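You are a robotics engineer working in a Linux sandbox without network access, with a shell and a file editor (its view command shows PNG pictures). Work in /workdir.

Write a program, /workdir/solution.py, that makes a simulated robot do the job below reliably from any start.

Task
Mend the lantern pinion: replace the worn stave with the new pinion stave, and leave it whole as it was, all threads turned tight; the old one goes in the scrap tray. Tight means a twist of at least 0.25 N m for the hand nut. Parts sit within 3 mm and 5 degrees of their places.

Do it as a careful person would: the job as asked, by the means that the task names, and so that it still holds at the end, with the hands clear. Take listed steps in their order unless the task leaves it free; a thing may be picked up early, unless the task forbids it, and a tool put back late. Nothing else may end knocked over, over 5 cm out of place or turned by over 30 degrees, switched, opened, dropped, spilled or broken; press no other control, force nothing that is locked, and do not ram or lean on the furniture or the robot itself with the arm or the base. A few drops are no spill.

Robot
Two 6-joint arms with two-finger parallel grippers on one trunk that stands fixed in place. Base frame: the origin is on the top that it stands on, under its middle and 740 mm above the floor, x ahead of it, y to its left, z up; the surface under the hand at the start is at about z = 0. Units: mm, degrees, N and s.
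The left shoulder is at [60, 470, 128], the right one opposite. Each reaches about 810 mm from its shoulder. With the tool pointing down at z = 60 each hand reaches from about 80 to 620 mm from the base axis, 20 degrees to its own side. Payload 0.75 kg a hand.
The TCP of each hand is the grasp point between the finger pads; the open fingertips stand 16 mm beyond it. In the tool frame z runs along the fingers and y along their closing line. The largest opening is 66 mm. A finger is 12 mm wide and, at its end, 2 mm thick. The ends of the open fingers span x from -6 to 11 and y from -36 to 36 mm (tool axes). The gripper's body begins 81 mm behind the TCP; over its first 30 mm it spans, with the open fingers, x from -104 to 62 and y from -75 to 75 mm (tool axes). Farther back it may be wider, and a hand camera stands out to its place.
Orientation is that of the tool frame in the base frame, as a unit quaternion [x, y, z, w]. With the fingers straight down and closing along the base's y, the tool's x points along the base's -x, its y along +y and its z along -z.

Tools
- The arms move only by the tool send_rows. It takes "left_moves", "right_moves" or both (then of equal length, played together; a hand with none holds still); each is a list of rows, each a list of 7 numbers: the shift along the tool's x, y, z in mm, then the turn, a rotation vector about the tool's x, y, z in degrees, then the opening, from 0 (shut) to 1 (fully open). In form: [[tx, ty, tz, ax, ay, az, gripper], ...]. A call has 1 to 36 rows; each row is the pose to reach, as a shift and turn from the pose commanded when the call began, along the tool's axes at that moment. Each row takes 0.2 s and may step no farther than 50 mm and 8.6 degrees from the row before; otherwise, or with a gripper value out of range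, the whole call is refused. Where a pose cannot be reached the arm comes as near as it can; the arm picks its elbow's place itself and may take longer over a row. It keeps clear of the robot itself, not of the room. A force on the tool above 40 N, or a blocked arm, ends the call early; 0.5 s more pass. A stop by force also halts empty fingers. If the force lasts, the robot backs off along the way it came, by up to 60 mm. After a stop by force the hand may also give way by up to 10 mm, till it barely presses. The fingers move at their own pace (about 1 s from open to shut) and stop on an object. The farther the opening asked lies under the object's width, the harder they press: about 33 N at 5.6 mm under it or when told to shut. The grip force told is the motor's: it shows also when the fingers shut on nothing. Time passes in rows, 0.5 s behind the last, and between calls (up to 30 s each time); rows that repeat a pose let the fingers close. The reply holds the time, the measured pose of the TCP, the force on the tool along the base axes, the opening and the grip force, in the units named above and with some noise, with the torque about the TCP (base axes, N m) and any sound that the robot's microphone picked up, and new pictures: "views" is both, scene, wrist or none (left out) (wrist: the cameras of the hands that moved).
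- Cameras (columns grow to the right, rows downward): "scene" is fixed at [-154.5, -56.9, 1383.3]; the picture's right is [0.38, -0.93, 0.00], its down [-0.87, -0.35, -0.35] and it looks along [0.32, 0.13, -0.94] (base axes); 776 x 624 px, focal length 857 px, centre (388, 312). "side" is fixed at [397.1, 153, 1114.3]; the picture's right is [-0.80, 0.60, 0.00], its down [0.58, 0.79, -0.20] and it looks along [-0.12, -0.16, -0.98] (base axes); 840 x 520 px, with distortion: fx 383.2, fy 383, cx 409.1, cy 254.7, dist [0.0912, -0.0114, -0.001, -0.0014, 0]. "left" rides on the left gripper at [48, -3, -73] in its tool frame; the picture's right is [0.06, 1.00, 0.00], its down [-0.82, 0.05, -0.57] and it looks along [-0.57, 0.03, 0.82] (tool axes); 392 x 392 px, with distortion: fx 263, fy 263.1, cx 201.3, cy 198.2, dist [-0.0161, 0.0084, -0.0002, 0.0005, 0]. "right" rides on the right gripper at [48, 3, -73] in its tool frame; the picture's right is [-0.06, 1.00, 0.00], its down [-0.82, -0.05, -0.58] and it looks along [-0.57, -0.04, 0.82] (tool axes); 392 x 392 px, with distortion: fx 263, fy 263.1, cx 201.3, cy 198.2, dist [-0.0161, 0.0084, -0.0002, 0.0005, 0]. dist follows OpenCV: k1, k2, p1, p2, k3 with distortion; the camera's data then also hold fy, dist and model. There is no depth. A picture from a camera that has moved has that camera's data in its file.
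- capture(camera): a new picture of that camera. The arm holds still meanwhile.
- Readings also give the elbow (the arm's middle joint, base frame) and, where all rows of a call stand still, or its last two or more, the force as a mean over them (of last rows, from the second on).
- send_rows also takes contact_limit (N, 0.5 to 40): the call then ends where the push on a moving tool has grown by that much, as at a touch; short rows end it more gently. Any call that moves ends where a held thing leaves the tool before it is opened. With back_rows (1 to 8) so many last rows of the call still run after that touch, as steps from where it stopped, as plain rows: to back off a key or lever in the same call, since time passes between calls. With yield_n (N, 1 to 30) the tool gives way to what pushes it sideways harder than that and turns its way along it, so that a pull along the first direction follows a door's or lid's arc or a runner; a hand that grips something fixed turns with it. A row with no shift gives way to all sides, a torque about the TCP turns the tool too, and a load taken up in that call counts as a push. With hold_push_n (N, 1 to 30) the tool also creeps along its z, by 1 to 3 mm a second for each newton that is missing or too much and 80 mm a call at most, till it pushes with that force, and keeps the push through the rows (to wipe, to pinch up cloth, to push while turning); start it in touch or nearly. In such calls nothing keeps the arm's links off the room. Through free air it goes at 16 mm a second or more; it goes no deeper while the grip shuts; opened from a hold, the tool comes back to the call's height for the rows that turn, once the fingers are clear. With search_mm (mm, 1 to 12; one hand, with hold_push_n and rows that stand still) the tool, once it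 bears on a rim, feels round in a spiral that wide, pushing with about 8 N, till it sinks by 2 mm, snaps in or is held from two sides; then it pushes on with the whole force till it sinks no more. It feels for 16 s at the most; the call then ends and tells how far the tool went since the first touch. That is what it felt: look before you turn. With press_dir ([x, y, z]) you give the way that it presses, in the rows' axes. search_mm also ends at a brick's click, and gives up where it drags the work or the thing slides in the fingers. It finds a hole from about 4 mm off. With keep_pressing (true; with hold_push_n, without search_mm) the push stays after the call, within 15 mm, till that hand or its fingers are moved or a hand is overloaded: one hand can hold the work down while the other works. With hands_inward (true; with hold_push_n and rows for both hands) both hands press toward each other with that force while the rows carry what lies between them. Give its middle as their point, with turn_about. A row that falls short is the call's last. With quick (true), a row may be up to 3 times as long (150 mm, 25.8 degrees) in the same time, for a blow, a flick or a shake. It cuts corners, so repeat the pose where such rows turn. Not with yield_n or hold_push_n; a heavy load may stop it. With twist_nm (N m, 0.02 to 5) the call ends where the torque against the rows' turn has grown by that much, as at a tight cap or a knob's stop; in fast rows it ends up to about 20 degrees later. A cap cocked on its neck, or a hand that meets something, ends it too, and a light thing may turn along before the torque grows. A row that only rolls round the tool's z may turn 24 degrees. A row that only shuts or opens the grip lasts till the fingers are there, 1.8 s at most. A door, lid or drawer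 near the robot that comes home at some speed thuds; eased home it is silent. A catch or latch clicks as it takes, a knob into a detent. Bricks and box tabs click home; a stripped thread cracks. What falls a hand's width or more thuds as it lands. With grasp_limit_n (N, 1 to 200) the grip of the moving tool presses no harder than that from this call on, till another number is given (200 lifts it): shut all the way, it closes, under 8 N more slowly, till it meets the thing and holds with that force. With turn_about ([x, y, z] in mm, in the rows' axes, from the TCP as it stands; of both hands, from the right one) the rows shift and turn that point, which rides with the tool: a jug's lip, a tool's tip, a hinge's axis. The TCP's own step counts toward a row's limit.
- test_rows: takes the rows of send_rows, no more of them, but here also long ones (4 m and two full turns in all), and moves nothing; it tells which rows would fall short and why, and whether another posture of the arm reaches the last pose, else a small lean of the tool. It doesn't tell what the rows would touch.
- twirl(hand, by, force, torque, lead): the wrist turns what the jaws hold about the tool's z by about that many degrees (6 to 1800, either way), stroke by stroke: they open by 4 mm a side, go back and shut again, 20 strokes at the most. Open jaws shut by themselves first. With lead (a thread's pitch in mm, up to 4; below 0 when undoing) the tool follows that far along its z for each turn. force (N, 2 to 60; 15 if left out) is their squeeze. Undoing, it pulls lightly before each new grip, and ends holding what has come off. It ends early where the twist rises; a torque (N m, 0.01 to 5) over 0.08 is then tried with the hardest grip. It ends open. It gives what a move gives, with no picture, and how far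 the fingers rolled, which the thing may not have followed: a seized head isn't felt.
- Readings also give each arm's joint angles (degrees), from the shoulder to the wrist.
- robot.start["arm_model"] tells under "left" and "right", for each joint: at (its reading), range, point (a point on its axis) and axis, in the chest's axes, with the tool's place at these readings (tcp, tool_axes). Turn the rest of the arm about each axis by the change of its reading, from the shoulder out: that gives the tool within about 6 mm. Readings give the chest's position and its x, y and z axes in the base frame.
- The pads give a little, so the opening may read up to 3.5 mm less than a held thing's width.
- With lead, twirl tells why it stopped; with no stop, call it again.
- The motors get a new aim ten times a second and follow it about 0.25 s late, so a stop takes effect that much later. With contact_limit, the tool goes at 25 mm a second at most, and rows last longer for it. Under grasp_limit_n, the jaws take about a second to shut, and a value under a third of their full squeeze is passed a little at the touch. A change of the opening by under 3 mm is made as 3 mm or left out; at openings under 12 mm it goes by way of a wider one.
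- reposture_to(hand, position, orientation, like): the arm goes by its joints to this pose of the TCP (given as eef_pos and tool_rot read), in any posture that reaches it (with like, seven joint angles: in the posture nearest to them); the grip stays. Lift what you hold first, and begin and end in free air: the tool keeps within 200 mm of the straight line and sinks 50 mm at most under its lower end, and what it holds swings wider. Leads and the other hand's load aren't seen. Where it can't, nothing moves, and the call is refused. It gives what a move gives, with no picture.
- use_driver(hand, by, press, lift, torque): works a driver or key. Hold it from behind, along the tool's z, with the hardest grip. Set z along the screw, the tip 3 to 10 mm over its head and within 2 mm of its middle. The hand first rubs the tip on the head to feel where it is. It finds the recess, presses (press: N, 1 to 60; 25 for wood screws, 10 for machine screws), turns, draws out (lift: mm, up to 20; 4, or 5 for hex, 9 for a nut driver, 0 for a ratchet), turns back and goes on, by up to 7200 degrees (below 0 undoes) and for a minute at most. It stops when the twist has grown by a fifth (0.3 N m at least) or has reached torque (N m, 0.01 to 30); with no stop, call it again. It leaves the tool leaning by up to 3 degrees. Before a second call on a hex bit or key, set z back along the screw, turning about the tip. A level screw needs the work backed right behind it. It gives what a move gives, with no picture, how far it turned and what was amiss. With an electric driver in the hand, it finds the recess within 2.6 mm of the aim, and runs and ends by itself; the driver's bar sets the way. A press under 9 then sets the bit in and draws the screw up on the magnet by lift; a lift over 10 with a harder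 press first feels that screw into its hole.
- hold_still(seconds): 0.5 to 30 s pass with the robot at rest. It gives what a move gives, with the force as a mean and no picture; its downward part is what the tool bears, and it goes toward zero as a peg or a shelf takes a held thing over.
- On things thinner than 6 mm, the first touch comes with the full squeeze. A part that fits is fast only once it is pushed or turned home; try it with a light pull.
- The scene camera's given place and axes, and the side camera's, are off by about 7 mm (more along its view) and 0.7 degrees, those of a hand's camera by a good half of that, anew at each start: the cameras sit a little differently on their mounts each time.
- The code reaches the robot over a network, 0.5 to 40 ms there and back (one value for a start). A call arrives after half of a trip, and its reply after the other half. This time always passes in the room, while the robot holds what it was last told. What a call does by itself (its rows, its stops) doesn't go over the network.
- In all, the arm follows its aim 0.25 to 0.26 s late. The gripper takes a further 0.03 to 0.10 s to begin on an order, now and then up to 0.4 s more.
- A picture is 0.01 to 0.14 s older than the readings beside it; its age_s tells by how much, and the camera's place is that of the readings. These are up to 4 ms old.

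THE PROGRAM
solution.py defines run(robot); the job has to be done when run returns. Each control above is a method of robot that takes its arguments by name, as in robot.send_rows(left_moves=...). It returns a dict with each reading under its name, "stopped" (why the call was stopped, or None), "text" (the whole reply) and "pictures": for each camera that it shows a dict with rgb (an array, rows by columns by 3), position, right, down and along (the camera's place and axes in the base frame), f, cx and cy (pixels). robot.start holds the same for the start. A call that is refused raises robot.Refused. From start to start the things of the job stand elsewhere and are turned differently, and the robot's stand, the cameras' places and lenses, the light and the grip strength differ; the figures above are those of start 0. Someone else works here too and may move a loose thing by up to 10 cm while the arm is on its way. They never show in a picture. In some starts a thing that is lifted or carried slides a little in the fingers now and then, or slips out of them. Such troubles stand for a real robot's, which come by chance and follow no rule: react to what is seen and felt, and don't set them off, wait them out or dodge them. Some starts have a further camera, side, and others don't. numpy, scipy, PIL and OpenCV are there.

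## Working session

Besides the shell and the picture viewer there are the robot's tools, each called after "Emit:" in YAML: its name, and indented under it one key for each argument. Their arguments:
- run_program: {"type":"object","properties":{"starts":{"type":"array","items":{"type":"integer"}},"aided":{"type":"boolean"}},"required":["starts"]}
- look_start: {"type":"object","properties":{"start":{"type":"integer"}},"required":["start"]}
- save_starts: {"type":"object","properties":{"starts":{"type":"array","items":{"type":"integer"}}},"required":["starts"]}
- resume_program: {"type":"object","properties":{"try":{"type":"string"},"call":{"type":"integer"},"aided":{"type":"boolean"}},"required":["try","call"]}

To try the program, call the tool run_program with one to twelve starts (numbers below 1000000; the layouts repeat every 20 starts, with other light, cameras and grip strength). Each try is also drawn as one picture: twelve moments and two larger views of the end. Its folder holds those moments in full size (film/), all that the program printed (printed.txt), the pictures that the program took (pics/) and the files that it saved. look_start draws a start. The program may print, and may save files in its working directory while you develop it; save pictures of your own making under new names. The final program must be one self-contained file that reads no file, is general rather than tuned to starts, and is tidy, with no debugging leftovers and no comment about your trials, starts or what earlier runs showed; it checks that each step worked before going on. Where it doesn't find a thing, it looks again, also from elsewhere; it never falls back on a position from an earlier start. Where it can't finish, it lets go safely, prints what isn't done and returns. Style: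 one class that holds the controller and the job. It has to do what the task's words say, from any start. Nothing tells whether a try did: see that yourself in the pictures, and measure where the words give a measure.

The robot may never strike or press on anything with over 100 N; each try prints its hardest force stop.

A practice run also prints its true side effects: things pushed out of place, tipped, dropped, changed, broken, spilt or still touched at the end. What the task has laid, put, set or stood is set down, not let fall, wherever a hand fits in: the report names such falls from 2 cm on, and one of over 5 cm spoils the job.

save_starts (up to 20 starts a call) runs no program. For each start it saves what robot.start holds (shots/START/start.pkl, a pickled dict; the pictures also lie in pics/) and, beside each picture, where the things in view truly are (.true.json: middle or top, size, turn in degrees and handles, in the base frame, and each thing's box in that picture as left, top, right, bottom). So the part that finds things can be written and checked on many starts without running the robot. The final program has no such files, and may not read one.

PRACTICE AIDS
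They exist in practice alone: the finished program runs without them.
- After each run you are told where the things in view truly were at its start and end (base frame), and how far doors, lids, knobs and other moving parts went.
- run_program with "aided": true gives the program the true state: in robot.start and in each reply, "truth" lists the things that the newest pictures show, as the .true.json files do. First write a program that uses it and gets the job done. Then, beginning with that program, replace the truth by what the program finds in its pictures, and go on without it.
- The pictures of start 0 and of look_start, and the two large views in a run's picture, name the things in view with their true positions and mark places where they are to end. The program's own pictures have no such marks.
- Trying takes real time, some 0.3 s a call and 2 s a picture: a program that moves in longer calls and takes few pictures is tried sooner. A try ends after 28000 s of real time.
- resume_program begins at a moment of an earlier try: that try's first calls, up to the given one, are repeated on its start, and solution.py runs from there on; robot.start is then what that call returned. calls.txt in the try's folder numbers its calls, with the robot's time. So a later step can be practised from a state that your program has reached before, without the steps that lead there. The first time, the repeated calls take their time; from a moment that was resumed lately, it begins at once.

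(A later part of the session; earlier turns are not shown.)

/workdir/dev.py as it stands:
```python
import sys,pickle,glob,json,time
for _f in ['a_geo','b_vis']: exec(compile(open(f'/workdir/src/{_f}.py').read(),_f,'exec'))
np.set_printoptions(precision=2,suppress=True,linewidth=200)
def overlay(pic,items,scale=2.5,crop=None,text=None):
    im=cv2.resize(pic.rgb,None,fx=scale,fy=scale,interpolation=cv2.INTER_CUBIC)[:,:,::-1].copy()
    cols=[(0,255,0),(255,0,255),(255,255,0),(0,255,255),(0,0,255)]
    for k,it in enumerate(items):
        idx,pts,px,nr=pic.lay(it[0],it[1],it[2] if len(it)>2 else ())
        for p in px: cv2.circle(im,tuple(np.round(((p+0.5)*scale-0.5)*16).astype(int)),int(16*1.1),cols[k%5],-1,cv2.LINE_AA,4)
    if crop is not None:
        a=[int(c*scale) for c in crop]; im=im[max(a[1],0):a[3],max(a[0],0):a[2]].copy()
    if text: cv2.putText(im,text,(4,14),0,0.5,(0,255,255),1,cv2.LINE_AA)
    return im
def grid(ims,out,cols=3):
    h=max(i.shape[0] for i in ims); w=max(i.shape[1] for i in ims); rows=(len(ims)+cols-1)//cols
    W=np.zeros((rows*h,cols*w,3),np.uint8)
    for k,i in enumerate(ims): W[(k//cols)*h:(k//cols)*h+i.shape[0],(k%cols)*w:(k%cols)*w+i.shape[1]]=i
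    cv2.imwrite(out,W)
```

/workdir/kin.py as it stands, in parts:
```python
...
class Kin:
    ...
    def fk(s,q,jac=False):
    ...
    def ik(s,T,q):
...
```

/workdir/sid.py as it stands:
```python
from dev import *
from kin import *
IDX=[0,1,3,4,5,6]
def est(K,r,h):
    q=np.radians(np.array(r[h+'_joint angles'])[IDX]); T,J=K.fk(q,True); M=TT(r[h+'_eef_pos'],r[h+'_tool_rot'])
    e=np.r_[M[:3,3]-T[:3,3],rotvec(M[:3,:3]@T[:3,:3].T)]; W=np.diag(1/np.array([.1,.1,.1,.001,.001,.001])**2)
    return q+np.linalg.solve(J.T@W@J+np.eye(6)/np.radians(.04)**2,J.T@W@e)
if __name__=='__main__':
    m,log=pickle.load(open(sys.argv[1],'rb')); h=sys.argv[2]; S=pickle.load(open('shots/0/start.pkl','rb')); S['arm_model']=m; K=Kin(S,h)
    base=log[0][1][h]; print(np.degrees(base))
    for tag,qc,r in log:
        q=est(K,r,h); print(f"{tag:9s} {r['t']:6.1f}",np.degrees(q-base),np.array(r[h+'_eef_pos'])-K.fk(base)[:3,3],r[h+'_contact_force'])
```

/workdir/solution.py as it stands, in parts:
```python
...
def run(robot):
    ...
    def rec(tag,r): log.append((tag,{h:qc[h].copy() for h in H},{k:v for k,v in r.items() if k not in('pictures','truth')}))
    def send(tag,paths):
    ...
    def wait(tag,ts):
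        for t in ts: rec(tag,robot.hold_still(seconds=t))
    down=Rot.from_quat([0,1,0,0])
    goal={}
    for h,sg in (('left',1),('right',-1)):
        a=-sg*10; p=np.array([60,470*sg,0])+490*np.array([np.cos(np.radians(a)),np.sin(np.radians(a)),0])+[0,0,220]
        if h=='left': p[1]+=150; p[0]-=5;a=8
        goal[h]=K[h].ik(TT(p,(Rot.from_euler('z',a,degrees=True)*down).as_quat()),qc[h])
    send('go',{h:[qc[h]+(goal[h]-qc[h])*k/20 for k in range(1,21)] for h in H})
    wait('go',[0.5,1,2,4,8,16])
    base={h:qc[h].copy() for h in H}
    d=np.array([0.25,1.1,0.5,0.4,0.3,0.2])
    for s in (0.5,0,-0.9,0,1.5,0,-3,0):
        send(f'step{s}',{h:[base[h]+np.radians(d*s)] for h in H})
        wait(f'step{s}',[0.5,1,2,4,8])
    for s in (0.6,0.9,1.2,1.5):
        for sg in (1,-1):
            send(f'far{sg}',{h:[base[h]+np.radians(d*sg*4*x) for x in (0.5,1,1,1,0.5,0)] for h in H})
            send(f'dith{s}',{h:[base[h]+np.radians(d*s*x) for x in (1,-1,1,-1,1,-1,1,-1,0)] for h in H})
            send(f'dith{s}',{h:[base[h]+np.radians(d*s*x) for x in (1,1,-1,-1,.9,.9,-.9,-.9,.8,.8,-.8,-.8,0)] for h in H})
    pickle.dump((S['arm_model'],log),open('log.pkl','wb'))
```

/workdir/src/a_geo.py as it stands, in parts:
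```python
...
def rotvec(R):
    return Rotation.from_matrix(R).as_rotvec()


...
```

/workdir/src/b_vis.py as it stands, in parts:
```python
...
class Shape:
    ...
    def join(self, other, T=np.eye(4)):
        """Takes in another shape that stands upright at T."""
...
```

```bash
cd /workdir && cat > sid3.py <<'EOF'
from sid import *
for f in ('runs/005_start0/log.pkl','runs/005_start1/log.pkl'):
  for h in ('right','left'):
    m,log=pickle.load(open(f,'rb')); S=pickle.load(open('shots/0/start.pkl','rb')); S['arm_model']=m; K=Kin(S,h); print(f,h)
    for k in range(9):
        seg=log[1+6*k:7+6*k]; t=np.array([r['t'] for _,_,r in seg]); Q=np.array([est(K,r,h) for _,_,r in seg]); qc=seg[0][1][h]
        A=np.c_[np.ones(5),np.exp(-(t[1:]-t[0])/11)]; c=np.linalg.lstsq(A,Q[1:],rcond=None)[0]
        T=K.fk(c[0]);C=K.fk(qc)
        print(f'{seg[0][0]:9s}',np.degrees(c[0]-qc),T[:3,3]-C[:3,3],np.degrees(rotvec(T[:3,:3]@C[:3,:3].T)),seg[0][2][h+'_contact_force'])
EOF
python sid3.py
```

```text
runs/005_start0/log.pkl right
go        [-0.31  0.24 -0.43  0.34  0.83 -0.15] [-1.14 -1.69  0.22] [ 0.22  0.68 -0.09] [4.3, 0.2, 7.3]
step0.5   [-0.27  0.28 -0.58  0.17  0.89 -0.34] [-0.87 -1.93  0.64] [0.07 0.6  0.11] [-10.1, -2.8, -3.0]
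step0     [-0.2   1.02 -1.51  0.3   1.45 -0.24] [ 0.44 -0.62 -0.98] [0.13 1.   0.11] [-21.1, -3.8, -11.4]
step-0.9  [-0.2   1.4  -0.44  0.33  0.89 -0.18] [ 0.45 -0.55 -9.79] [0.   1.88 0.04] [25.0, 5.3, 9.2]
step0     [-0.3   0.69 -0.67  0.38  0.84 -0.25] [ 0.06 -1.26 -2.42] [0.22 0.9  0.03] [2.3, -0.2, 3.2]
step1.5   [-0.33  0.36 -0.52  0.32  0.67 -0.45] [-0.12 -1.79 -0.35] [0.25 0.56 0.18] [3.3, 0.0, 6.8]
step0     [-0.37  1.45 -0.37  0.59  0.57 -0.48] [  1.34  -0.97 -10.45] [0.3  1.72 0.22] [0.0, 1.4, -4.3]
step-3    [-0.3   1.93 -0.93  0.37  1.08 -0.3 ] [  2.5   -0.93 -11.86] [0.01 2.1  0.07] [-1.9, 0.7, -7.3]
step0     [-0.19  0.11 -0.27  0.39  0.72 -0.24] [-1.56 -0.62  0.43] [0.28 0.62 0.12] [4.1, -0.3, 5.3]
runs/005_start0/log.pkl left
go        [-0.06  0.46 -0.17  0.21  0.42 -0.32] [-0.26 -0.27 -3.  ] [-0.3   0.68 -0.29] [-19.6, -3.0, -8.2]
step0.5   [ 0.05  0.68 -0.74  0.01  0.77 -0.32] [ 0.38 -0.44 -1.88] [-0.11  0.7  -0.37] [-17.9, -1.6, -6.9]
step0     [-0.05  1.04 -0.06  0.1   0.31 -0.02] [ 0.64  0.13 -8.41] [-0.28  1.26  0.01] [11.6, 0.7, 6.9]
step-0.9  [ 0.14  1.54 -0.13  0.04  0.51  0.01] [  1.32  -1.14 -12.3 ] [-0.3   1.89 -0.13] [-2.6, -1.1, -6.5]
step0     [-0.05  0.75 -0.36  0.01  0.6  -0.19] [-0.02  0.39 -4.39] [-0.15  0.97 -0.14] [0.3, 0.3, 1.8]
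step1.5   [ 0.05  0.41 -0.03 -0.16  0.42 -0.01] [-0.86  0.07 -3.2 ] [ 0.06  0.81 -0.04] [-4.2, 0.6, 1.4]
step0     [ 0.02  1.51 -0.13 -0.09  0.59 -0.09] [  0.53   0.24 -12.05] [-0.18  1.97 -0.09] [-0.8, -1.0, -6.4]
step-3    [ 0.    1.84 -0.47  0.2   0.64 -0.  ] [  2.8   -0.31 -13.18] [-0.49  1.96 -0.04] [0.9, -0.4, -5.6]
step0     [ 0.06  0.39 -0.06 -0.28  0.33 -0.28] [-0.42  0.39 -2.91] [ 0.19  0.68 -0.3 ] [1.7, 1.6, 4.6]
runs/005_start1/log.pkl right
go        [-0.04  0.55 -0.5  -0.19  0.59  0.13] [ 0.21 -1.01 -2.13] [-0.3   0.6  -0.21] [-18.6, -3.1, -6.2]
step0.5   [ 0.13  0.58 -0.51 -0.41  0.66  0.28] [-0.08 -0.28 -2.31] [-0.54  0.65 -0.22] [-7.4, -1.9, -1.2]
step0     [ 0.06  1.02 -0.22 -0.22  0.38  0.22] [ 0.83 -0.05 -7.63] [-0.42  1.13 -0.19] [-5.3, -1.4, -2.7]
step-0.9  [ 0.16  1.51 -0.28 -0.25  0.56  0.31] [  1.18   0.73 -11.51] [-0.54  1.72 -0.2 ] [-1.6, 0.3, -5.4]
step0     [ 0.1   0.8  -0.56 -0.29  0.8   0.29] [-0.11 -0.17 -3.93] [-0.46  0.97 -0.25] [0.6, -0.1, 0.0]
step1.5   [ 0.14  0.04  0.59 -0.29 -0.1   0.03] [-1.23 -0.05 -3.31] [-0.38  0.47  0.07] [4.3, 0.8, 7.2]
step0     [ 0.15  1.32 -0.25 -0.32  0.47  0.17] [ 0.94  0.33 -9.96] [-0.58  1.46 -0.08] [16.4, 2.6, 6.1]
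step-3    [ 0.1   1.72 -0.38 -0.42  0.73  0.23] [  1.99  -0.23 -12.91] [-0.71  1.98 -0.26] [-0.4, 0.3, -6.4]
step0     [-0.11  0.42 -0.12 -0.19  0.24 -0.09] [ 0.4  -1.58 -2.95] [-0.28  0.5  -0.06] [2.7, -0.6, 6.1]
runs/005_start1/log.pkl left
go        [-0.19  0.45 -0.24  0.1   0.43 -0.01] [-0.29  1.22 -2.56] [-0.19  0.62  0.16] [-19.6, -3.6, -7.3]
step0.5   [-0.1   0.49 -0.44 -0.09  0.57  0.  ] [-0.2   1.08 -1.82] [0.   0.62 0.11] [-8.0, 0.0, -1.6]
step0     [ 0.06  0.94 -0.19 -0.19  0.43  0.11] [ 0.44  0.24 -6.89] [0.03 1.19 0.09] [-7.1, -0.8, -3.8]
step-0.9  [ 0.13  1.46 -0.2  -0.12  0.39  0.22] [  1.73  -0.45 -11.27] [-0.12  1.64  0.12] [4.3, 0.1, -1.2]
step0     [-0.08  0.68 -0.35 -0.15  0.58  0.03] [-0.19  1.2  -3.9 ] [0.02 0.92 0.14] [-0.9, 0.3, 1.5]
step1.5   [-0.1   0.19  0.1  -0.1   0.18  0.02] [-0.79  1.07 -2.05] [0.04 0.47 0.13] [2.7, 1.3, 6.5]
step0     [-0.05  1.43 -0.42 -0.08  0.55  0.05] [ 1.3   0.89 -9.89] [-0.13  1.56  0.12] [3.6, 1.0, -2.8]
step-3    [-0.08  1.98 -0.77  0.02  0.69  0.29] [  3.43   1.11 -12.79] [-0.33  1.86  0.38] [0.8, -0.6, -7.2]
step0     [-0.33  0.53 -0.33 -0.03  0.41 -0.3 ] [-0.13  2.93 -2.71] [-0.06  0.6   0.04] [2.7, 1.0, 3.9]
```

```bash
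cd /workdir && python - <<'EOF'
s=open('solution.py').read()
i=s.index("    wait('go'")
s=s[:i]+'''    base={h:qc[h].copy() for h in H}
    for k in range(12): send('zero',{h:[qc[h]] for h in H})
    for k in range(12): wait('hold',[0.5])
    def cart(tag,d,n=1):
        P={}
        for h in H:
            P[h]=[]
            for k in range(1,n+1):
                T=cmd[h].copy(); T[:3,3]+=np.array(d)*k/n; P[h].append(K[h].ik(T,qc[h]))
        send(tag,P)
    for name,d in (('x+',[.5,0,0]),('x-',[-.5,0,0]),('y+',[0,.5,0]),('y-',[0,-.5,0])):
        for k in range(14): cart(name,d)
    for name,d in (('z-',[0,0,-2]),('z+',[0,0,2])):
        for k in range(16): cart(name,d)
    for j,st in ((4,0.1),(4,-0.1),(3,0.1),(3,-0.1)):
        for k in range(12): send(f'j{j}{st:+}',{h:[qc[h]+np.radians(st)*np.eye(6)[j]] for h in H})
    pickle.dump((S['arm_model'],log),open('log.pkl','wb'))
'''
open('solution.py','w').write(s)
EOF
cat > sid4.py <<'EOF'
from sid import *
m,log=pickle.load(open(sys.argv[1],'rb')); h=sys.argv[2]; S=pickle.load(open('shots/0/start.pkl','rb')); S['arm_model']=m; K=Kin(S,h)
base=log[0][1][h]; f=lambda v,w=6,p=2:' '.join(f'{x:{w}.{p}f}' for x in v)
for tag,qc,r in log:
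    q=est(K,r,h); print(f"{tag:6s}",f(np.degrees(qc[h]-base)[[0,1,2,4]],5,1),'|',f(np.degrees(q-qc[h]),5),'|',f(np.array(r[h+'_eef_pos'])-K.fk(qc[h])[:3,3],5,1),'|',f(r[h+'_contact_force'],3,0))
EOF
```

```text
(no output)
```

Emit:
run_program:
  starts: [0]
  aided: true

```text
start 0: the program ran to its end; ended at 124 s after 161 calls; force stops 0; side effects: none; picture: runs/006_start0/film.png
truly, at the start (base frame, mm): pinion stave middle [300.0, -245.0, 55.0], turned -90.0 degrees; pinion stave middle [290.0, -81.0, 104.0], turned -90.0 degrees; pinion stave middle [326.0, -60.0, 104.0], turned -90.0 degrees; pinion stave middle [326.0, -19.0, 104.0], turned -90.0 degrees; pinion stave middle [290.0, 1.0, 104.0], turned -90.0 degrees; pinion stave middle [255.0, -19.0, 104.0], turned -90.0 degrees; top disc middle [290.0, -40.0, 151.0], turned -90.0 degrees; thick washer middle [290.0, -40.0, 172.0], turned -90.0 degrees; hand nut middle [290.0, -40.0, 185.0], turned -90.0 degrees; thread cap middle [290.0, -40.0, 206.0], turned -90.0 degrees; worn stave middle [255.0, -60.0, 104.0], turned -90.0 degrees; scrap tray top [260.0, 230.0, 16.0], turned -90.0 degrees; pinion stand middle [290.0, -40.0, 109.0], turned -90.0 degrees; pinion repair board middle [345.0, -40.0, 12.0], turned -90.0 degrees; scrap tray middle [260.0, 230.0, 28.0], turned -90.0 degrees
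truly, at the end (base frame, mm): pinion stave middle [300.0, -245.0, 55.0], turned -90.0 degrees; pinion stave middle [290.0, -81.0, 104.0], turned -90.0 degrees; pinion stave middle [326.0, -60.0, 104.0], turned -90.0 degrees; pinion stave middle [326.0, -19.0, 104.0], turned -90.0 degrees; pinion stave middle [290.0, 1.0, 104.0], turned -90.0 degrees; pinion stave middle [255.0, -19.0, 104.0], turned -90.0 degrees; top disc middle [290.0, -40.0, 151.0], turned -90.0 degrees; thick washer middle [290.0, -40.0, 172.0], turned -90.0 degrees; hand nut middle [290.0, -40.0, 185.0], turned -90.0 degrees; thread cap middle [290.0, -40.0, 206.0], turned -90.0 degrees; worn stave middle [255.0, -60.0, 104.0], turned -90.0 degrees; scrap tray top [260.0, 230.0, 16.0], turned -90.0 degrees; pinion leaflet middle [643.0, 222.0, 133.0], turned -90.0 degrees; pinion repair board middle [345.0, -40.0, 12.0], turned -90.0 degrees
```

```bash
cd /workdir && python sid4.py runs/006_start0/log.pkl right
```

```text
go       0.0   0.0   0.0   0.0 | -0.07  0.14 -1.44  0.36  1.63  0.15 |  -2.1   0.3   6.2 |   5   1   8
zero     0.0   0.0   0.0   0.0 | -0.18  0.27 -1.42  0.36  1.59  0.04 |  -1.5  -0.6   5.0 |  -0  -1   4
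zero     0.0   0.0   0.0   0.0 | -0.18  0.27 -1.38  0.36  1.53  0.04 |  -1.5  -0.6   4.8 |  -0   0   4
zero     0.0   0.0   0.0   0.0 | -0.19  0.29 -1.37  0.36  1.55  0.04 |  -1.5  -0.7   4.6 |  -0   0   4
zero     0.0   0.0   0.0   0.0 | -0.20  0.30 -1.36  0.36  1.55  0.04 |  -1.5  -0.8   4.4 |  -1   0   3
zero     0.0   0.0   0.0   0.0 | -0.20  0.32 -1.35  0.36  1.54  0.04 |  -1.5  -0.8   4.2 |  -2   1   4
zero     0.0   0.0   0.0   0.0 | -0.21  0.33 -1.33  0.36  1.54  0.03 |  -1.5  -0.9   4.0 |  -3  -1   4
zero     0.0   0.0   0.0   0.0 | -0.21  0.31 -1.27  0.36  1.52  0.03 |  -1.6  -0.9   3.9 |  -2   0   3
zero     0.0   0.0   0.0   0.0 | -0.22  0.32 -1.25  0.35  1.52  0.03 |  -1.6  -1.0   3.7 |  -3   0   2
zero     0.0   0.0   0.0   0.0 | -0.22  0.35 -1.28  0.36  1.53  0.07 |  -1.6  -1.0   3.6 |  -3  -0   2
zero     0.0   0.0   0.0   0.0 | -0.22  0.36 -1.26  0.36  1.53  0.07 |  -1.6  -1.0   3.4 |  -3   0   2
zero     0.0   0.0   0.0   0.0 | -0.22  0.38 -1.27  0.36  1.51  0.07 |  -1.5  -0.9   3.2 |  -3  -0   2
zero     0.0   0.0   0.0   0.0 | -0.22  0.41 -1.26  0.36  1.50  0.07 |  -1.4  -0.9   3.0 |  -4   0   1
hold     0.0   0.0   0.0   0.0 | -0.23  0.43 -1.26  0.36  1.51  0.06 |  -1.4  -1.0   2.8 |  -4  -1   2
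hold     0.0   0.0   0.0   0.0 | -0.23  0.43 -1.25  0.36  1.51  0.06 |  -1.4  -1.0   2.7 |  -4   0   2
hold     0.0   0.0   0.0   0.0 | -0.27  0.44 -1.25  0.35  1.51  0.05 |  -1.3  -1.4   2.6 |  -4  -0   0
hold     0.0   0.0   0.0   0.0 | -0.28  0.48 -1.26  0.37  1.52  0.05 |  -1.3  -1.4   2.4 |  -4   0   0
hold     0.0   0.0   0.0   0.0 | -0.28  0.49 -1.25  0.37  1.52  0.05 |  -1.3  -1.4   2.2 |  -3   0   0
hold     0.0   0.0   0.0   0.0 | -0.27  0.46 -1.17  0.30  1.43  0.05 |  -1.2  -1.5   2.1 |  -4  -0   0
hold     0.0   0.0   0.0   0.0 | -0.24  0.49 -1.15  0.32  1.44  0.06 |  -1.3  -1.2   1.7 |  -4  -1  -0
hold     0.0   0.0   0.0   0.0 | -0.24  0.50 -1.14  0.32  1.44  0.06 |  -1.3  -1.2   1.6 |  -4  -0   1
hold     0.0   0.0   0.0   0.0 | -0.25  0.51 -1.15  0.31  1.43  0.05 |  -1.2  -1.3   1.5 |  -4   0   0
hold     0.0   0.0   0.0   0.0 | -0.25  0.53 -1.14  0.31  1.43  0.05 |  -1.2  -1.3   1.3 |  -4  -1   1
hold     0.0   0.0   0.0   0.0 | -0.25  0.56 -1.16  0.31  1.44  0.05 |  -1.2  -1.3   1.2 |  -4   0   2
hold     0.0   0.0   0.0   0.0 | -0.27  0.58 -1.18  0.31  1.41  0.05 |  -0.9  -1.4   1.1 |  -3  -1  -0
x+      -0.0   0.1  -0.2   0.1 | -0.27  0.45 -0.94  0.30  1.31  0.05 |  -1.3  -1.5   1.0 | -13  -3  -4
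x+      -0.0   0.3  -0.5   0.2 | -0.25  0.31 -0.71  0.31  1.21  0.07 |  -1.8  -1.4   1.0 | -12  -2  -4
x+      -0.0   0.4  -0.7   0.3 | -0.24  0.40 -0.75  0.31  1.11  0.01 |  -1.2  -1.2   0.4 | -24  -4 -12
x+      -0.0   0.6  -1.0   0.4 | -0.23  0.31 -0.62  0.31  1.05  0.02 |  -1.5  -1.2   0.6 | -25  -4 -11
x+      -0.1   0.7  -1.2   0.5 | -0.23  0.18 -0.37  0.31  0.94  0.03 |  -1.9  -1.2   0.4 | -23  -4  -9
x+      -0.1   0.9  -1.4   0.6 | -0.22  0.09 -0.23  0.31  0.90  0.04 |  -2.2  -1.2   0.4 | -22  -3  -9
x+      -0.1   1.0  -1.7   0.7 | -0.21  0.27 -0.37  0.31  0.83  0.05 |  -1.5  -1.0  -0.4 | -25  -4 -12
x+      -0.1   1.2  -1.9   0.8 | -0.20  0.16 -0.13  0.31  0.72  0.06 |  -1.8  -1.0  -0.7 | -24  -3 -11
x+      -0.1   1.3  -2.2   0.9 | -0.19  0.04  0.05  0.31  0.64  0.07 |  -2.2  -1.0  -0.6 | -22  -3  -9
x+      -0.1   1.5  -2.4   1.0 | -0.19  0.24 -0.15  0.30  0.70  0.07 |  -1.6  -0.9  -1.3 | -26  -4 -12
x+      -0.1   1.6  -2.7   1.1 | -0.19  0.21 -0.15  0.30  0.73  0.08 |  -1.8  -0.9  -1.1 | -26  -4 -12
x+      -0.1   1.8  -3.0   1.2 | -0.18  0.47 -0.57  0.30  0.93  0.09 |  -1.1  -0.7  -1.2 | -26  -3 -13
x+      -0.1   1.9  -3.2   1.3 | -0.17  0.32 -0.33  0.30  0.82  0.10 |  -1.5  -0.7  -1.1 | -24  -3 -11
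x+      -0.1   2.1  -3.5   1.4 | -0.16  0.27 -0.28  0.30  0.81  0.11 |  -1.7  -0.7  -0.9 | -26  -4 -12
x-      -0.1   1.9  -3.2   1.3 | -0.21  0.51 -0.72  0.29  1.03  0.09 |  -1.0  -1.0  -0.8 | -11  -2  -6
x-      -0.1   1.8  -3.0   1.2 | -0.22  0.67 -0.98  0.29  1.13  0.08 |  -0.5  -1.0  -0.8 | -11  -1  -4
x-      -0.1   1.6  -2.7   1.1 | -0.23  0.82 -1.23  0.29  1.24 -0.04 |   0.0  -1.1  -0.9 |   9   2   6
x-      -0.1   1.5  -2.4   1.0 | -0.27  0.99 -1.47  0.31  1.36 -0.06 |   0.5  -1.2  -1.1 |   6   1   5
x-      -0.1   1.3  -2.2   0.9 | -0.26  1.10 -1.06  0.33  1.23 -0.02 |   0.1  -1.1  -4.1 |  15   4   8
x-      -0.1   1.2  -1.9   0.8 | -0.28  1.26 -1.30  0.33  1.34 -0.04 |   0.6  -1.2  -4.2 |  15   2   8
x-      -0.1   1.0  -1.7   0.7 | -0.29  1.41 -1.54  0.33  1.44 -0.05 |   1.0  -1.2  -4.3 |  14   2   7
x-      -0.1   0.9  -1.4   0.6 | -0.29  1.58 -1.41  0.30  1.42 -0.05 |   1.2  -1.2  -6.4 |  18   3   9
x-      -0.1   0.7  -1.2   0.5 | -0.30  1.74 -1.64  0.30  1.52 -0.06 |   1.6  -1.2  -6.6 |  17   3   8
x-      -0.0   0.6  -1.0   0.4 | -0.32  1.86 -1.30  0.30  1.24 -0.08 |   2.0  -1.4  -9.3 |  21   3   9
x-      -0.0   0.4  -0.7   0.3 | -0.33  1.98 -1.46  0.31  1.34 -0.09 |   2.3  -1.4  -9.5 |  20   3   9
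x-      -0.0   0.3  -0.5   0.2 | -0.35  2.12 -1.29  0.31  1.31 -0.10 |   2.1  -1.6 -11.6 |  23   4   9
x-      -0.0   0.1  -0.2   0.1 | -0.36  2.26 -1.52  0.31  1.41 -0.11 |   2.5  -1.6 -11.6 |  17   3   6
x-       0.0  -0.0   0.0  -0.0 | -0.37  2.35 -1.38  0.32  1.36 -0.12 |   2.6  -1.6 -13.1 |  26   5   9
y+       0.1   0.0  -0.0   0.0 | -0.41  2.32 -1.34  0.32  1.35 -0.17 |   2.5  -2.0 -13.0 |  19   2   5
y+       0.1   0.1  -0.1   0.0 | -0.46  2.27 -1.25  0.32  1.30 -0.27 |   2.4  -2.5 -13.0 |  19   2   5
y+       0.2   0.1  -0.1   0.1 | -0.50  2.20 -1.16  0.30  1.26 -0.32 |   2.3  -2.9 -12.9 |  19   2   5
y+       0.2   0.1  -0.2   0.1 | -0.55  2.17 -1.12  0.30  1.25 -0.37 |   2.3  -3.4 -12.8 |  16   2   5
y+       0.3   0.1  -0.2   0.1 | -0.60  2.10 -1.05  0.30  1.23 -0.36 |   2.2  -3.8 -12.6 |  -0  -1  -5
y+       0.3   0.2  -0.3   0.1 | -0.51  2.08 -1.01  0.31  1.21 -0.30 |   2.0  -3.0 -12.6 |  12   1   1
y+       0.4   0.2  -0.3   0.1 | -0.46  2.02 -0.97  0.32  1.21 -0.26 |   1.7  -2.6 -12.3 |  10   1   1
y+       0.5   0.2  -0.3   0.1 | -0.48  1.99 -0.93  0.30  1.19 -0.30 |   1.7  -2.9 -12.2 |  10   0   0
y+       0.5   0.2  -0.4   0.2 | -0.38  1.95 -0.85  0.32  1.18 -0.24 |   1.2  -2.0 -12.3 |   8   1   0
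y+       0.6   0.3  -0.4   0.2 | -0.43  1.90 -0.81  0.32  1.17 -0.30 |   1.1  -2.4 -12.1 |  12   2   1
y+       0.6   0.3  -0.5   0.2 | -0.48  1.86 -0.77  0.32  1.12 -0.35 |   1.3  -2.8 -12.0 |  16   3   5
y+       0.7   0.3  -0.5   0.2 | -0.42  1.82 -0.74  0.30  0.91 -0.24 |   1.9  -2.3 -11.8 |  24   5   9
y+       0.7   0.3  -0.6   0.2 | -0.47  1.76 -0.64  0.30  0.87 -0.29 |   1.8  -2.8 -11.8 |  23   3   8
y+       0.8   0.4  -0.6   0.2 | -0.50  1.73 -0.60  0.30  0.85 -0.34 |   1.8  -3.0 -11.7 |   0  -1  -4
y-       0.7   0.3  -0.6   0.2 | -0.42  1.73 -0.65  0.31  0.86 -0.28 |   1.7  -2.3 -11.5 |   8   2   1
y-       0.7   0.3  -0.5   0.2 | -0.37  1.76 -0.69  0.31  0.88 -0.22 |   1.7  -1.8 -11.5 |  22   3   8
y-       0.6   0.3  -0.5   0.2 | -0.31  1.74 -0.67  0.31  0.84 -0.16 |   1.6  -1.3 -11.5 |  18   3   5
y-       0.6   0.3  -0.4   0.2 | -0.25  1.76 -0.72  0.31  0.86 -0.10 |   1.6  -0.8 -11.4 |  16   4   5
y-       0.5   0.2  -0.4   0.2 | -0.19  1.78 -0.75  0.31  0.89 -0.05 |   1.5  -0.3 -11.4 |  17   3   5
y-       0.5   0.2  -0.3   0.1 | -0.14  1.80 -0.80  0.31  0.91  0.01 |   1.5   0.1 -11.3 |  14   3   4
y-       0.4   0.2  -0.3   0.1 | -0.08  1.79 -0.79  0.31  0.91  0.07 |   1.4   0.6 -11.3 |  13   3   4
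y-       0.3   0.2  -0.3   0.1 | -0.03  1.82 -0.83  0.31  0.92  0.12 |   1.4   1.1 -11.3 |  12   2   3
y-       0.3   0.1  -0.2   0.1 | -0.12  1.84 -0.85  0.29  0.98  0.06 |   1.4   0.2 -11.4 |  24   5   9
y-       0.2   0.1  -0.2   0.1 | -0.13  1.80 -0.59  0.37  0.85  0.04 |   1.1   0.4 -12.4 |  25   5   9
y-       0.2   0.1  -0.1   0.1 | -0.07  1.83 -0.63  0.37  0.87  0.10 |   1.1   0.9 -12.4 |  23   5   8
y-       0.1   0.1  -0.1   0.0 | -0.16  1.87 -0.66  0.35  0.89  0.04 |   1.3   0.0 -12.6 |  12   5   2
y-       0.1   0.0  -0.0   0.0 | -0.11  1.88 -0.71  0.35  0.91  0.09 |   1.3   0.4 -12.5 |  15   3   4
y-       0.0  -0.0   0.0  -0.0 | -0.18  1.87 -0.69  0.37  0.83  0.04 |   1.7   0.0 -12.4 |  14   3   3
z-       0.0  -0.1   0.6  -0.5 | -0.22  1.94 -1.12  0.40  1.08 -0.04 |   2.0  -0.2 -10.9 |  23   4   9
z-       0.0  -0.2   1.1  -0.9 | -0.22  2.04 -1.10  0.40  1.03 -0.04 |   2.3  -0.1 -11.8 |  24   4   9
z-       0.0  -0.3   1.7  -1.4 | -0.23  2.11 -1.02  0.40  1.02 -0.04 |   2.1  -0.3 -12.8 |  22   5   8
z-       0.0  -0.4   2.2  -1.8 | -0.27  2.16 -0.68  0.41  0.84 -0.06 |   1.8  -0.6 -15.0 |  28   5   8
z-       0.0  -0.5   2.7  -2.3 | -0.29  2.22 -1.01  0.41  1.05 -0.06 |   2.2  -0.7 -13.8 |  27   5   9
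z-       0.0  -0.6   3.3  -2.7 | -0.29  2.31 -1.11  0.41  1.10 -0.07 |   2.3  -0.7 -14.1 |  27   5   8
z-       0.0  -0.6   3.8  -3.1 | -0.30  2.32 -0.96  0.41  1.04 -0.07 |   2.1  -0.8 -14.9 |  27   6   8
z-       0.0  -0.7   4.3  -3.6 | -0.29  2.24 -0.82  0.41  0.98 -0.07 |   1.7  -0.8 -14.9 |  27   5   8
z-       0.0  -0.8   4.8  -4.0 | -0.30  2.29 -0.94  0.41  1.08 -0.07 |   1.8  -0.9 -14.7 |  27   5   8
z-       0.0  -0.8   5.3  -4.4 | -0.30  2.21 -0.62  0.40  0.84 -0.08 |   1.5  -1.0 -15.6 |  27   6   8
z-       0.0  -0.9   5.7  -4.8 | -0.30  2.18 -0.63  0.41  0.84 -0.04 |   1.5  -0.9 -15.3 |  27   5   8
z-       0.0  -1.0   6.2  -5.3 | -0.31  2.16 -0.70  0.41  0.94 -0.04 |   1.3  -1.0 -14.8 |  26   4   7
z-       0.0  -1.0   6.7  -5.7 | -0.30  2.18 -0.85  0.41  0.97 -0.04 |   1.6  -0.9 -14.2 |  26   4   7
z-       0.0  -1.0   7.1  -6.1 | -0.32  2.16 -0.69  0.41  0.90 -0.05 |   1.3  -1.1 -14.9 |  27   5   7
z-       0.0  -1.1   7.6  -6.5 | -0.31  2.13 -0.77  0.40  0.87 -0.05 |   1.7  -1.0 -14.2 |  25   5   7
z-       0.0  -1.1   8.0  -6.9 | -0.32  2.10 -0.62  0.40  0.90 -0.05 |   1.0  -1.2 -14.7 |  27   5   7
z+       0.0  -1.1   7.6  -6.5 | -0.32  2.03 -0.15  0.40  0.48 -0.05 |   0.9  -1.2 -16.6 |  10   1  -2
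z+       0.0  -1.0   7.1  -6.1 | -0.31  1.97 -0.05  0.41  0.51 -0.04 |   0.4  -1.2 -16.6 |  -6  -1  -9
z+       0.0  -1.0   6.7  -5.7 | -0.31  1.92  0.03  0.41  0.54 -0.04 |   0.2  -1.2 -16.5 |  -5  -1  -9
z+       0.0  -1.0   6.2  -5.3 | -0.32  1.86  0.11  0.41  0.55 -0.05 |  -0.1  -1.4 -16.4 |  -6  -1  -8
z+       0.0  -0.9   5.7  -4.8 | -0.34  1.77 -0.22  0.40  0.67 -0.05 |   0.5  -1.5 -13.9 |  -8  -2  -9
z+       0.0  -0.8   5.3  -4.4 | -0.31  1.74 -0.12  0.40  0.51 -0.04 |   0.7  -1.2 -14.2 |  -8  -1  -9
z+       0.0  -0.8   4.8  -4.0 | -0.32  1.66 -0.07  0.40  0.48 -0.04 |   0.7  -1.3 -13.8 |  -9  -0  -8
z+       0.0  -0.7   4.3  -3.6 | -0.32  1.56 -0.02  0.40  0.55 -0.04 |   0.2  -1.4 -13.3 | -11  -2  -9
z+       0.0  -0.6   3.8  -3.1 | -0.31  1.48 -0.04  0.40  0.54 -0.04 |   0.3  -1.2 -12.4 | -11  -2  -9
z+       0.0  -0.6   3.3  -2.7 | -0.34  1.40  0.07  0.39  0.40 -0.05 |   0.5  -1.5 -12.3 | -11  -2 -10
z+       0.0  -0.5   2.7  -2.3 | -0.35  1.31 -0.02  0.38  0.46 -0.05 |   0.5  -1.7 -11.1 | -12  -2 -10
z+       0.0  -0.4   2.2  -1.8 | -0.32  1.22 -0.00  0.39  0.50 -0.04 |   0.2  -1.4 -10.4 | -14  -2 -10
z+       0.0  -0.3   1.7  -1.4 | -0.32  1.11  0.06  0.38  0.47 -0.04 |   0.0  -1.5  -9.8 | -15  -2 -10
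z+       0.0  -0.2   1.1  -0.9 | -0.33  1.03 -0.09  0.38  0.53 -0.04 |   0.1  -1.5  -8.3 | -15  -2 -10
z+       0.0  -0.1   0.6  -0.5 | -0.30  0.93 -0.07  0.38  0.56 -0.07 |  -0.1  -1.3  -7.5 | -16  -2 -11
z+       0.0  -0.0   0.0  -0.0 | -0.33  0.83 -0.15  0.41  0.63 -0.07 |  -0.3  -1.6  -6.3 | -18  -2 -11
j4+0.1   0.0  -0.0   0.0   0.1 | -0.33  0.82 -0.16  0.41  0.54 -0.07 |   0.1  -1.5  -6.1 | -17  -2 -11
j4+0.1   0.0  -0.0   0.0   0.2 | -0.34  0.84 -0.23  0.41  0.46 -0.08 |   0.5  -1.5  -6.0 |   8   1   3
j4+0.1   0.0  -0.0   0.0   0.3 | -0.34  0.81 -0.18  0.41  0.33 -0.04 |   0.9  -1.4  -6.0 |   8   2   4
j4+0.1   0.0  -0.0   0.0   0.4 | -0.34  0.81 -0.17  0.41  0.24 -0.04 |   1.1  -1.3  -6.0 |   7   2   3
j4+0.1   0.0  -0.0   0.0   0.5 | -0.33  0.80 -0.85  0.48  1.03 -0.07 |  -0.0  -1.3  -2.4 | -12  -2  -6
j4+0.1   0.0  -0.0   0.0   0.6 | -0.34  0.81 -0.86  0.48  0.92 -0.07 |   0.4  -1.2  -2.5 |  -4  -1  -0
j4+0.1   0.0  -0.0   0.0   0.7 | -0.35  0.82 -0.85  0.48  0.82 -0.07 |   0.7  -1.3  -2.6 |  12   2   6
j4+0.1   0.0  -0.0   0.0   0.8 | -0.34  0.82 -0.83  0.48  0.73 -0.07 |   1.0  -1.2  -2.7 |  11   2   6
j4+0.1   0.0  -0.0   0.0   0.9 | -0.32  0.83 -0.46  0.29  0.52 -0.04 |   0.9  -1.6  -4.7 |  -6  -1  -3
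j4+0.1   0.0  -0.0   0.0   1.0 | -0.33  0.82 -0.44  0.28  0.43 -0.04 |   1.2  -1.7  -4.7 |   2  -0   0
j4+0.1   0.0  -0.0   0.0   1.1 | -0.32  0.82 -0.44  0.29  0.34 -0.04 |   1.4  -1.5  -4.7 |   0  -0   0
j4+0.1   0.0  -0.0   0.0   1.2 | -0.32  0.83 -0.46  0.40  0.61 -0.07 |   0.6  -1.4  -4.6 | -19  -3 -11
j4-0.1   0.0  -0.0   0.0   1.1 | -0.32  0.82 -0.46  0.40  0.71 -0.07 |   0.2  -1.4  -4.5 | -18  -2 -10
j4-0.1   0.0  -0.0   0.0   1.0 | -0.32  0.84 -0.54  0.40  0.83 -0.07 |  -0.0  -1.4  -4.3 | -18  -2  -7
j4-0.1   0.0  -0.0   0.0   0.9 | -0.31  0.83 -0.54  0.29  0.91 -0.04 |  -0.3  -1.7  -4.2 |  -1  -1   1
j4-0.1   0.0  -0.0   0.0   0.8 | -0.31  0.83 -0.54  0.29  1.01 -0.04 |  -0.6  -1.8  -4.2 |  -2  -1   0
j4-0.1   0.0  -0.0   0.0   0.7 | -0.31  0.83 -0.56  0.30  1.11 -0.03 |  -0.9  -1.8  -4.1 | -19  -4  -9
j4-0.1   0.0  -0.0   0.0   0.6 | -0.30  0.85 -0.64  0.30  1.22 -0.03 |  -1.0  -1.7  -3.9 | -18  -4 -10
j4-0.1   0.0  -0.0   0.0   0.5 | -0.30  0.85 -0.65  0.28  0.72 -0.03 |   0.8  -1.5  -3.9 |  15   3   8
j4-0.1   0.0  -0.0   0.0   0.4 | -0.30  0.84 -0.56  0.28  0.70 -0.03 |   0.6  -1.5  -4.3 |  13   2   8
j4-0.1   0.0  -0.0   0.0   0.3 | -0.30  0.82 -0.50  0.28  0.77 -0.03 |   0.2  -1.6  -4.4 |  13   3   8
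j4-0.1   0.0  -0.0   0.0   0.2 | -0.30  0.82 -0.47  0.28  0.89 -0.03 |  -0.4  -1.7  -4.6 |  -5  -2  -2
j4-0.1   0.0  -0.0   0.0   0.1 | -0.30  0.82 -0.48  0.28  1.01 -0.07 |  -0.7  -1.7  -4.5 |  -6  -1  -2
j4-0.1   0.0  -0.0   0.0  -0.0 | -0.29  0.85 -0.53  0.28  1.14 -0.07 |  -1.1  -1.7  -4.5 | -10  -1  -5
j3+0.1   0.0  -0.0   0.0  -0.0 | -0.29  0.85 -0.55  0.18  1.13 -0.07 |  -0.9  -2.0  -4.4 |  -8  -2  -5
j3+0.1   0.0  -0.0   0.0  -0.0 | -0.29  0.83 -0.54  0.43  0.72 -0.04 |   0.3  -1.0  -4.4 |  11   3   6
j3+0.1   0.0  -0.0   0.0  -0.0 | -0.28  0.82 -0.46  0.33  0.62 -0.04 |   0.5  -1.2  -4.6 |  16   3   9
j3+0.1   0.0  -0.0   0.0  -0.0 | -0.28  0.83 -0.46  0.23  0.62 -0.04 |   0.6  -1.5  -4.7 |  15   3   7
j3+0.1   0.0  -0.0   0.0  -0.0 | -0.31  0.82 -0.36  0.12  0.52 -0.05 |   0.7  -2.2  -5.2 |  16   2   9
j3+0.1   0.0  -0.0   0.0  -0.0 | -0.30  0.81 -0.34  0.19  0.54 -0.46 |   0.5  -1.9  -5.2 |  12   3   7
j3+0.1   0.0  -0.0   0.0  -0.0 | -0.30  0.82 -0.33  0.09  0.54 -0.46 |   0.6  -2.2  -5.3 |  11   3   6
j3+0.1   0.0  -0.0   0.0  -0.0 | -0.31  0.82 -0.32  0.20  0.54 -0.45 |   0.4  -1.9  -5.4 |   4   1   1
j3+0.1   0.0  -0.0   0.0  -0.0 | -0.31  0.80 -0.26  0.10  0.51 -0.45 |   0.5  -2.2  -5.5 |  13   2   7
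j3+0.1   0.0  -0.0   0.0  -0.0 | -0.32  0.81 -0.27  0.21  0.51 -0.37 |   0.5  -2.0  -5.5 |  -4  -0  -2
j3+0.1   0.0  -0.0   0.0  -0.0 | -0.34  0.81 -0.27  0.17  0.51 -0.37 |   0.6  -2.3  -5.5 |  -4   1  -2
j3+0.1   0.0  -0.0   0.0  -0.0 | -0.33  0.80 -0.27  0.29  0.52 -0.36 |   0.5  -1.8  -5.4 |  13   1   7
j3-0.1   0.0  -0.0   0.0  -0.0 | -0.33  0.82 -0.27  0.38  0.53 -0.39 |   0.4  -1.5  -5.5 |  13   2   6
j3-0.1   0.0  -0.0   0.0  -0.0 | -0.33  0.80  0.10  0.49  0.41 -0.36 |  -0.2  -1.3  -7.3 |  17   4   9
j3-0.1   0.0  -0.0   0.0  -0.0 | -0.33  0.80  0.12  0.49  0.39 -0.37 |  -0.2  -1.2  -7.4 |  -6  -0  -5
j3-0.1   0.0  -0.0   0.0  -0.0 | -0.33  0.79  0.11  0.59  0.40 -0.43 |  -0.3  -0.9  -7.3 |  -6  -1  -4
j3-0.1   0.0  -0.0   0.0  -0.0 | -0.36  0.79  0.04  0.71  0.61 -0.44 |  -0.9  -0.7  -6.9 | -16  -2 -10
j3-0.1   0.0  -0.0   0.0  -0.0 | -0.36  0.78  0.03  0.81  0.62 -0.44 |  -1.0  -0.4  -6.7 | -15  -2 -10
j3-0.1   0.0  -0.0   0.0  -0.0 | -0.35  0.79 -0.08  0.32  0.61 -0.44 |  -0.4  -2.0  -6.3 | -16  -2 -10
j3-0.1   0.0  -0.0   0.0  -0.0 | -0.36  0.82 -0.17  0.42  0.73 -0.44 |  -0.5  -1.7  -6.1 | -16  -2 -12
j3-0.1   0.0  -0.0   0.0  -0.0 | -0.35  0.81 -0.18  0.52  0.70 -0.44 |  -0.5  -1.3  -5.9 | -16  -2 -10
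j3-0.1   0.0  -0.0   0.0  -0.0 | -0.37  0.79 -0.19  0.50  0.71 -0.45 |  -0.4  -1.6  -5.7 |  -9  -1  -6
j3-0.1   0.0  -0.0   0.0  -0.0 | -0.38  0.82 -0.26  0.60  0.73 -0.45 |  -0.4  -1.2  -5.6 | -11  -2  -6
j3-0.1   0.0  -0.0   0.0  -0.0 | -0.36  0.80 -0.27  0.68  0.74 -0.45 |  -0.5  -0.9  -5.4 | -10  -2  -6
```

```bash
cd /workdir && python - <<'EOF'
s=open('solution.py').read()
i=s.index("    for k in range(12): send('zero'")
s=s[:i]+'''    def raw(tag,row,n=1):
        D=np.eye(4); D[:3,3]=row[:3]; D[:3,:3]=Rot.from_rotvec(np.radians(row[3:])).as_matrix()
        for h in H: cmd[h]=cmd[h]@D; qc[h]=K[h].ik(cmd[h],qc[h])
        rec(tag,robot.send_rows(views='none',left_moves=[list(row)+[1.0]]*n,right_moves=[list(row)+[1.0]]*n))
    raw('pre',[0,0,0,0,0,3],3)
    for k in range(20): raw('roll',[0,0,0,0,0,0.1])
    raw('pre',[0,10,0,0,0,0],3)
    for k in range(20): raw('y',[0,0.2,0,0,0,0])
    raw('pre',[20,0,0,0,0,0],3)
    for k in range(20): raw('x',[0.2,0,0,0,0,0])
    raw('pre',[0,0,0,0,-5,0],3)
    for k in range(24): raw('pitch',[0,0,0,0,-0.1,0])
    pickle.dump((S['arm_model'],log),open('log.pkl','wb'))
'''
open('solution.py','w').write(s)
EOF
cat > sid4.py <<'EOF'
from sid import *
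m,log=pickle.load(open(sys.argv[1],'rb')); h=sys.argv[2]; S=pickle.load(open('shots/0/start.pkl','rb')); S['arm_model']=m; K=Kin(S,h)
f=lambda v,w=6,p=2:' '.join(f'{x:{w}.{p}f}' for x in v)
for tag,qc,r in log:
    q=est(K,r,h)
    if tag in('pre','go'): q0=q; c0=qc[h]; T0=K.fk(q); print(tag,r[h+'_eef_pos'],r[h+'_tool_rot'],np.degrees(q))
    e=gap(T0,K.fk(q))
    print(f"{tag:6s}",f(np.degrees(q-q0),5),'|',f(e[:3],5,1),f(np.degrees(e[3:]),5,2),'|',f(r[h+'_contact_force'],3,0))
EOF
```

```text
(no output)
```

Emit:
run_program:
  starts: [0]
  aided: true

```text
start 0: the program ran to its end; ended at 70 s after 89 calls; force stops 0; side effects: none; picture: runs/007_start0/film.png
truly, at the start (base frame, mm): pinion stave middle [300.0, -245.0, 55.0], turned -90.0 degrees; pinion stave middle [290.0, -81.0, 104.0], turned -90.0 degrees; pinion stave middle [326.0, -60.0, 104.0], turned -90.0 degrees; pinion stave middle [326.0, -19.0, 104.0], turned -90.0 degrees; pinion stave middle [290.0, 1.0, 104.0], turned -90.0 degrees; pinion stave middle [255.0, -19.0, 104.0], turned -90.0 degrees; top disc middle [290.0, -40.0, 151.0], turned -90.0 degrees; thick washer middle [290.0, -40.0, 172.0], turned -90.0 degrees; hand nut middle [290.0, -40.0, 185.0], turned -90.0 degrees; thread cap middle [290.0, -40.0, 206.0], turned -90.0 degrees; worn stave middle [255.0, -60.0, 104.0], turned -90.0 degrees; scrap tray top [260.0, 230.0, 16.0], turned -90.0 degrees; pinion stand middle [290.0, -40.0, 109.0], turned -90.0 degrees; pinion repair board middle [345.0, -40.0, 12.0], turned -90.0 degrees; scrap tray middle [260.0, 230.0, 28.0], turned -90.0 degrees
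truly, at the end (base frame, mm): pinion stave middle [300.0, -245.0, 55.0], turned -90.0 degrees; pinion stave middle [290.0, -81.0, 104.0], turned -90.0 degrees; pinion stave middle [326.0, -60.0, 104.0], turned -90.0 degrees; pinion stave middle [326.0, -19.0, 104.0], turned -90.0 degrees; pinion stave middle [290.0, 1.0, 104.0], turned -90.0 degrees; pinion stave middle [255.0, -19.0, 104.0], turned -90.0 degrees; top disc middle [290.0, -40.0, 151.0], turned -90.0 degrees; thick washer middle [290.0, -40.0, 172.0], turned -90.0 degrees; hand nut middle [290.0, -40.0, 185.0], turned -90.0 degrees; thread cap middle [290.0, -40.0, 206.0], turned -90.0 degrees; worn stave middle [255.0, -60.0, 104.0], turned -90.0 degrees; scrap tray top [260.0, 230.0, 16.0], turned -90.0 degrees; pinion leaflet middle [643.0, 222.0, 133.0], turned -90.0 degrees; pinion repair board middle [345.0, -40.0, 12.0], turned -90.0 degrees; pinion stand middle [290.0, -40.0, 109.0], turned -90.0 degrees; scrap tray middle [260.0, 230.0, 28.0], turned -90.0 degrees
```

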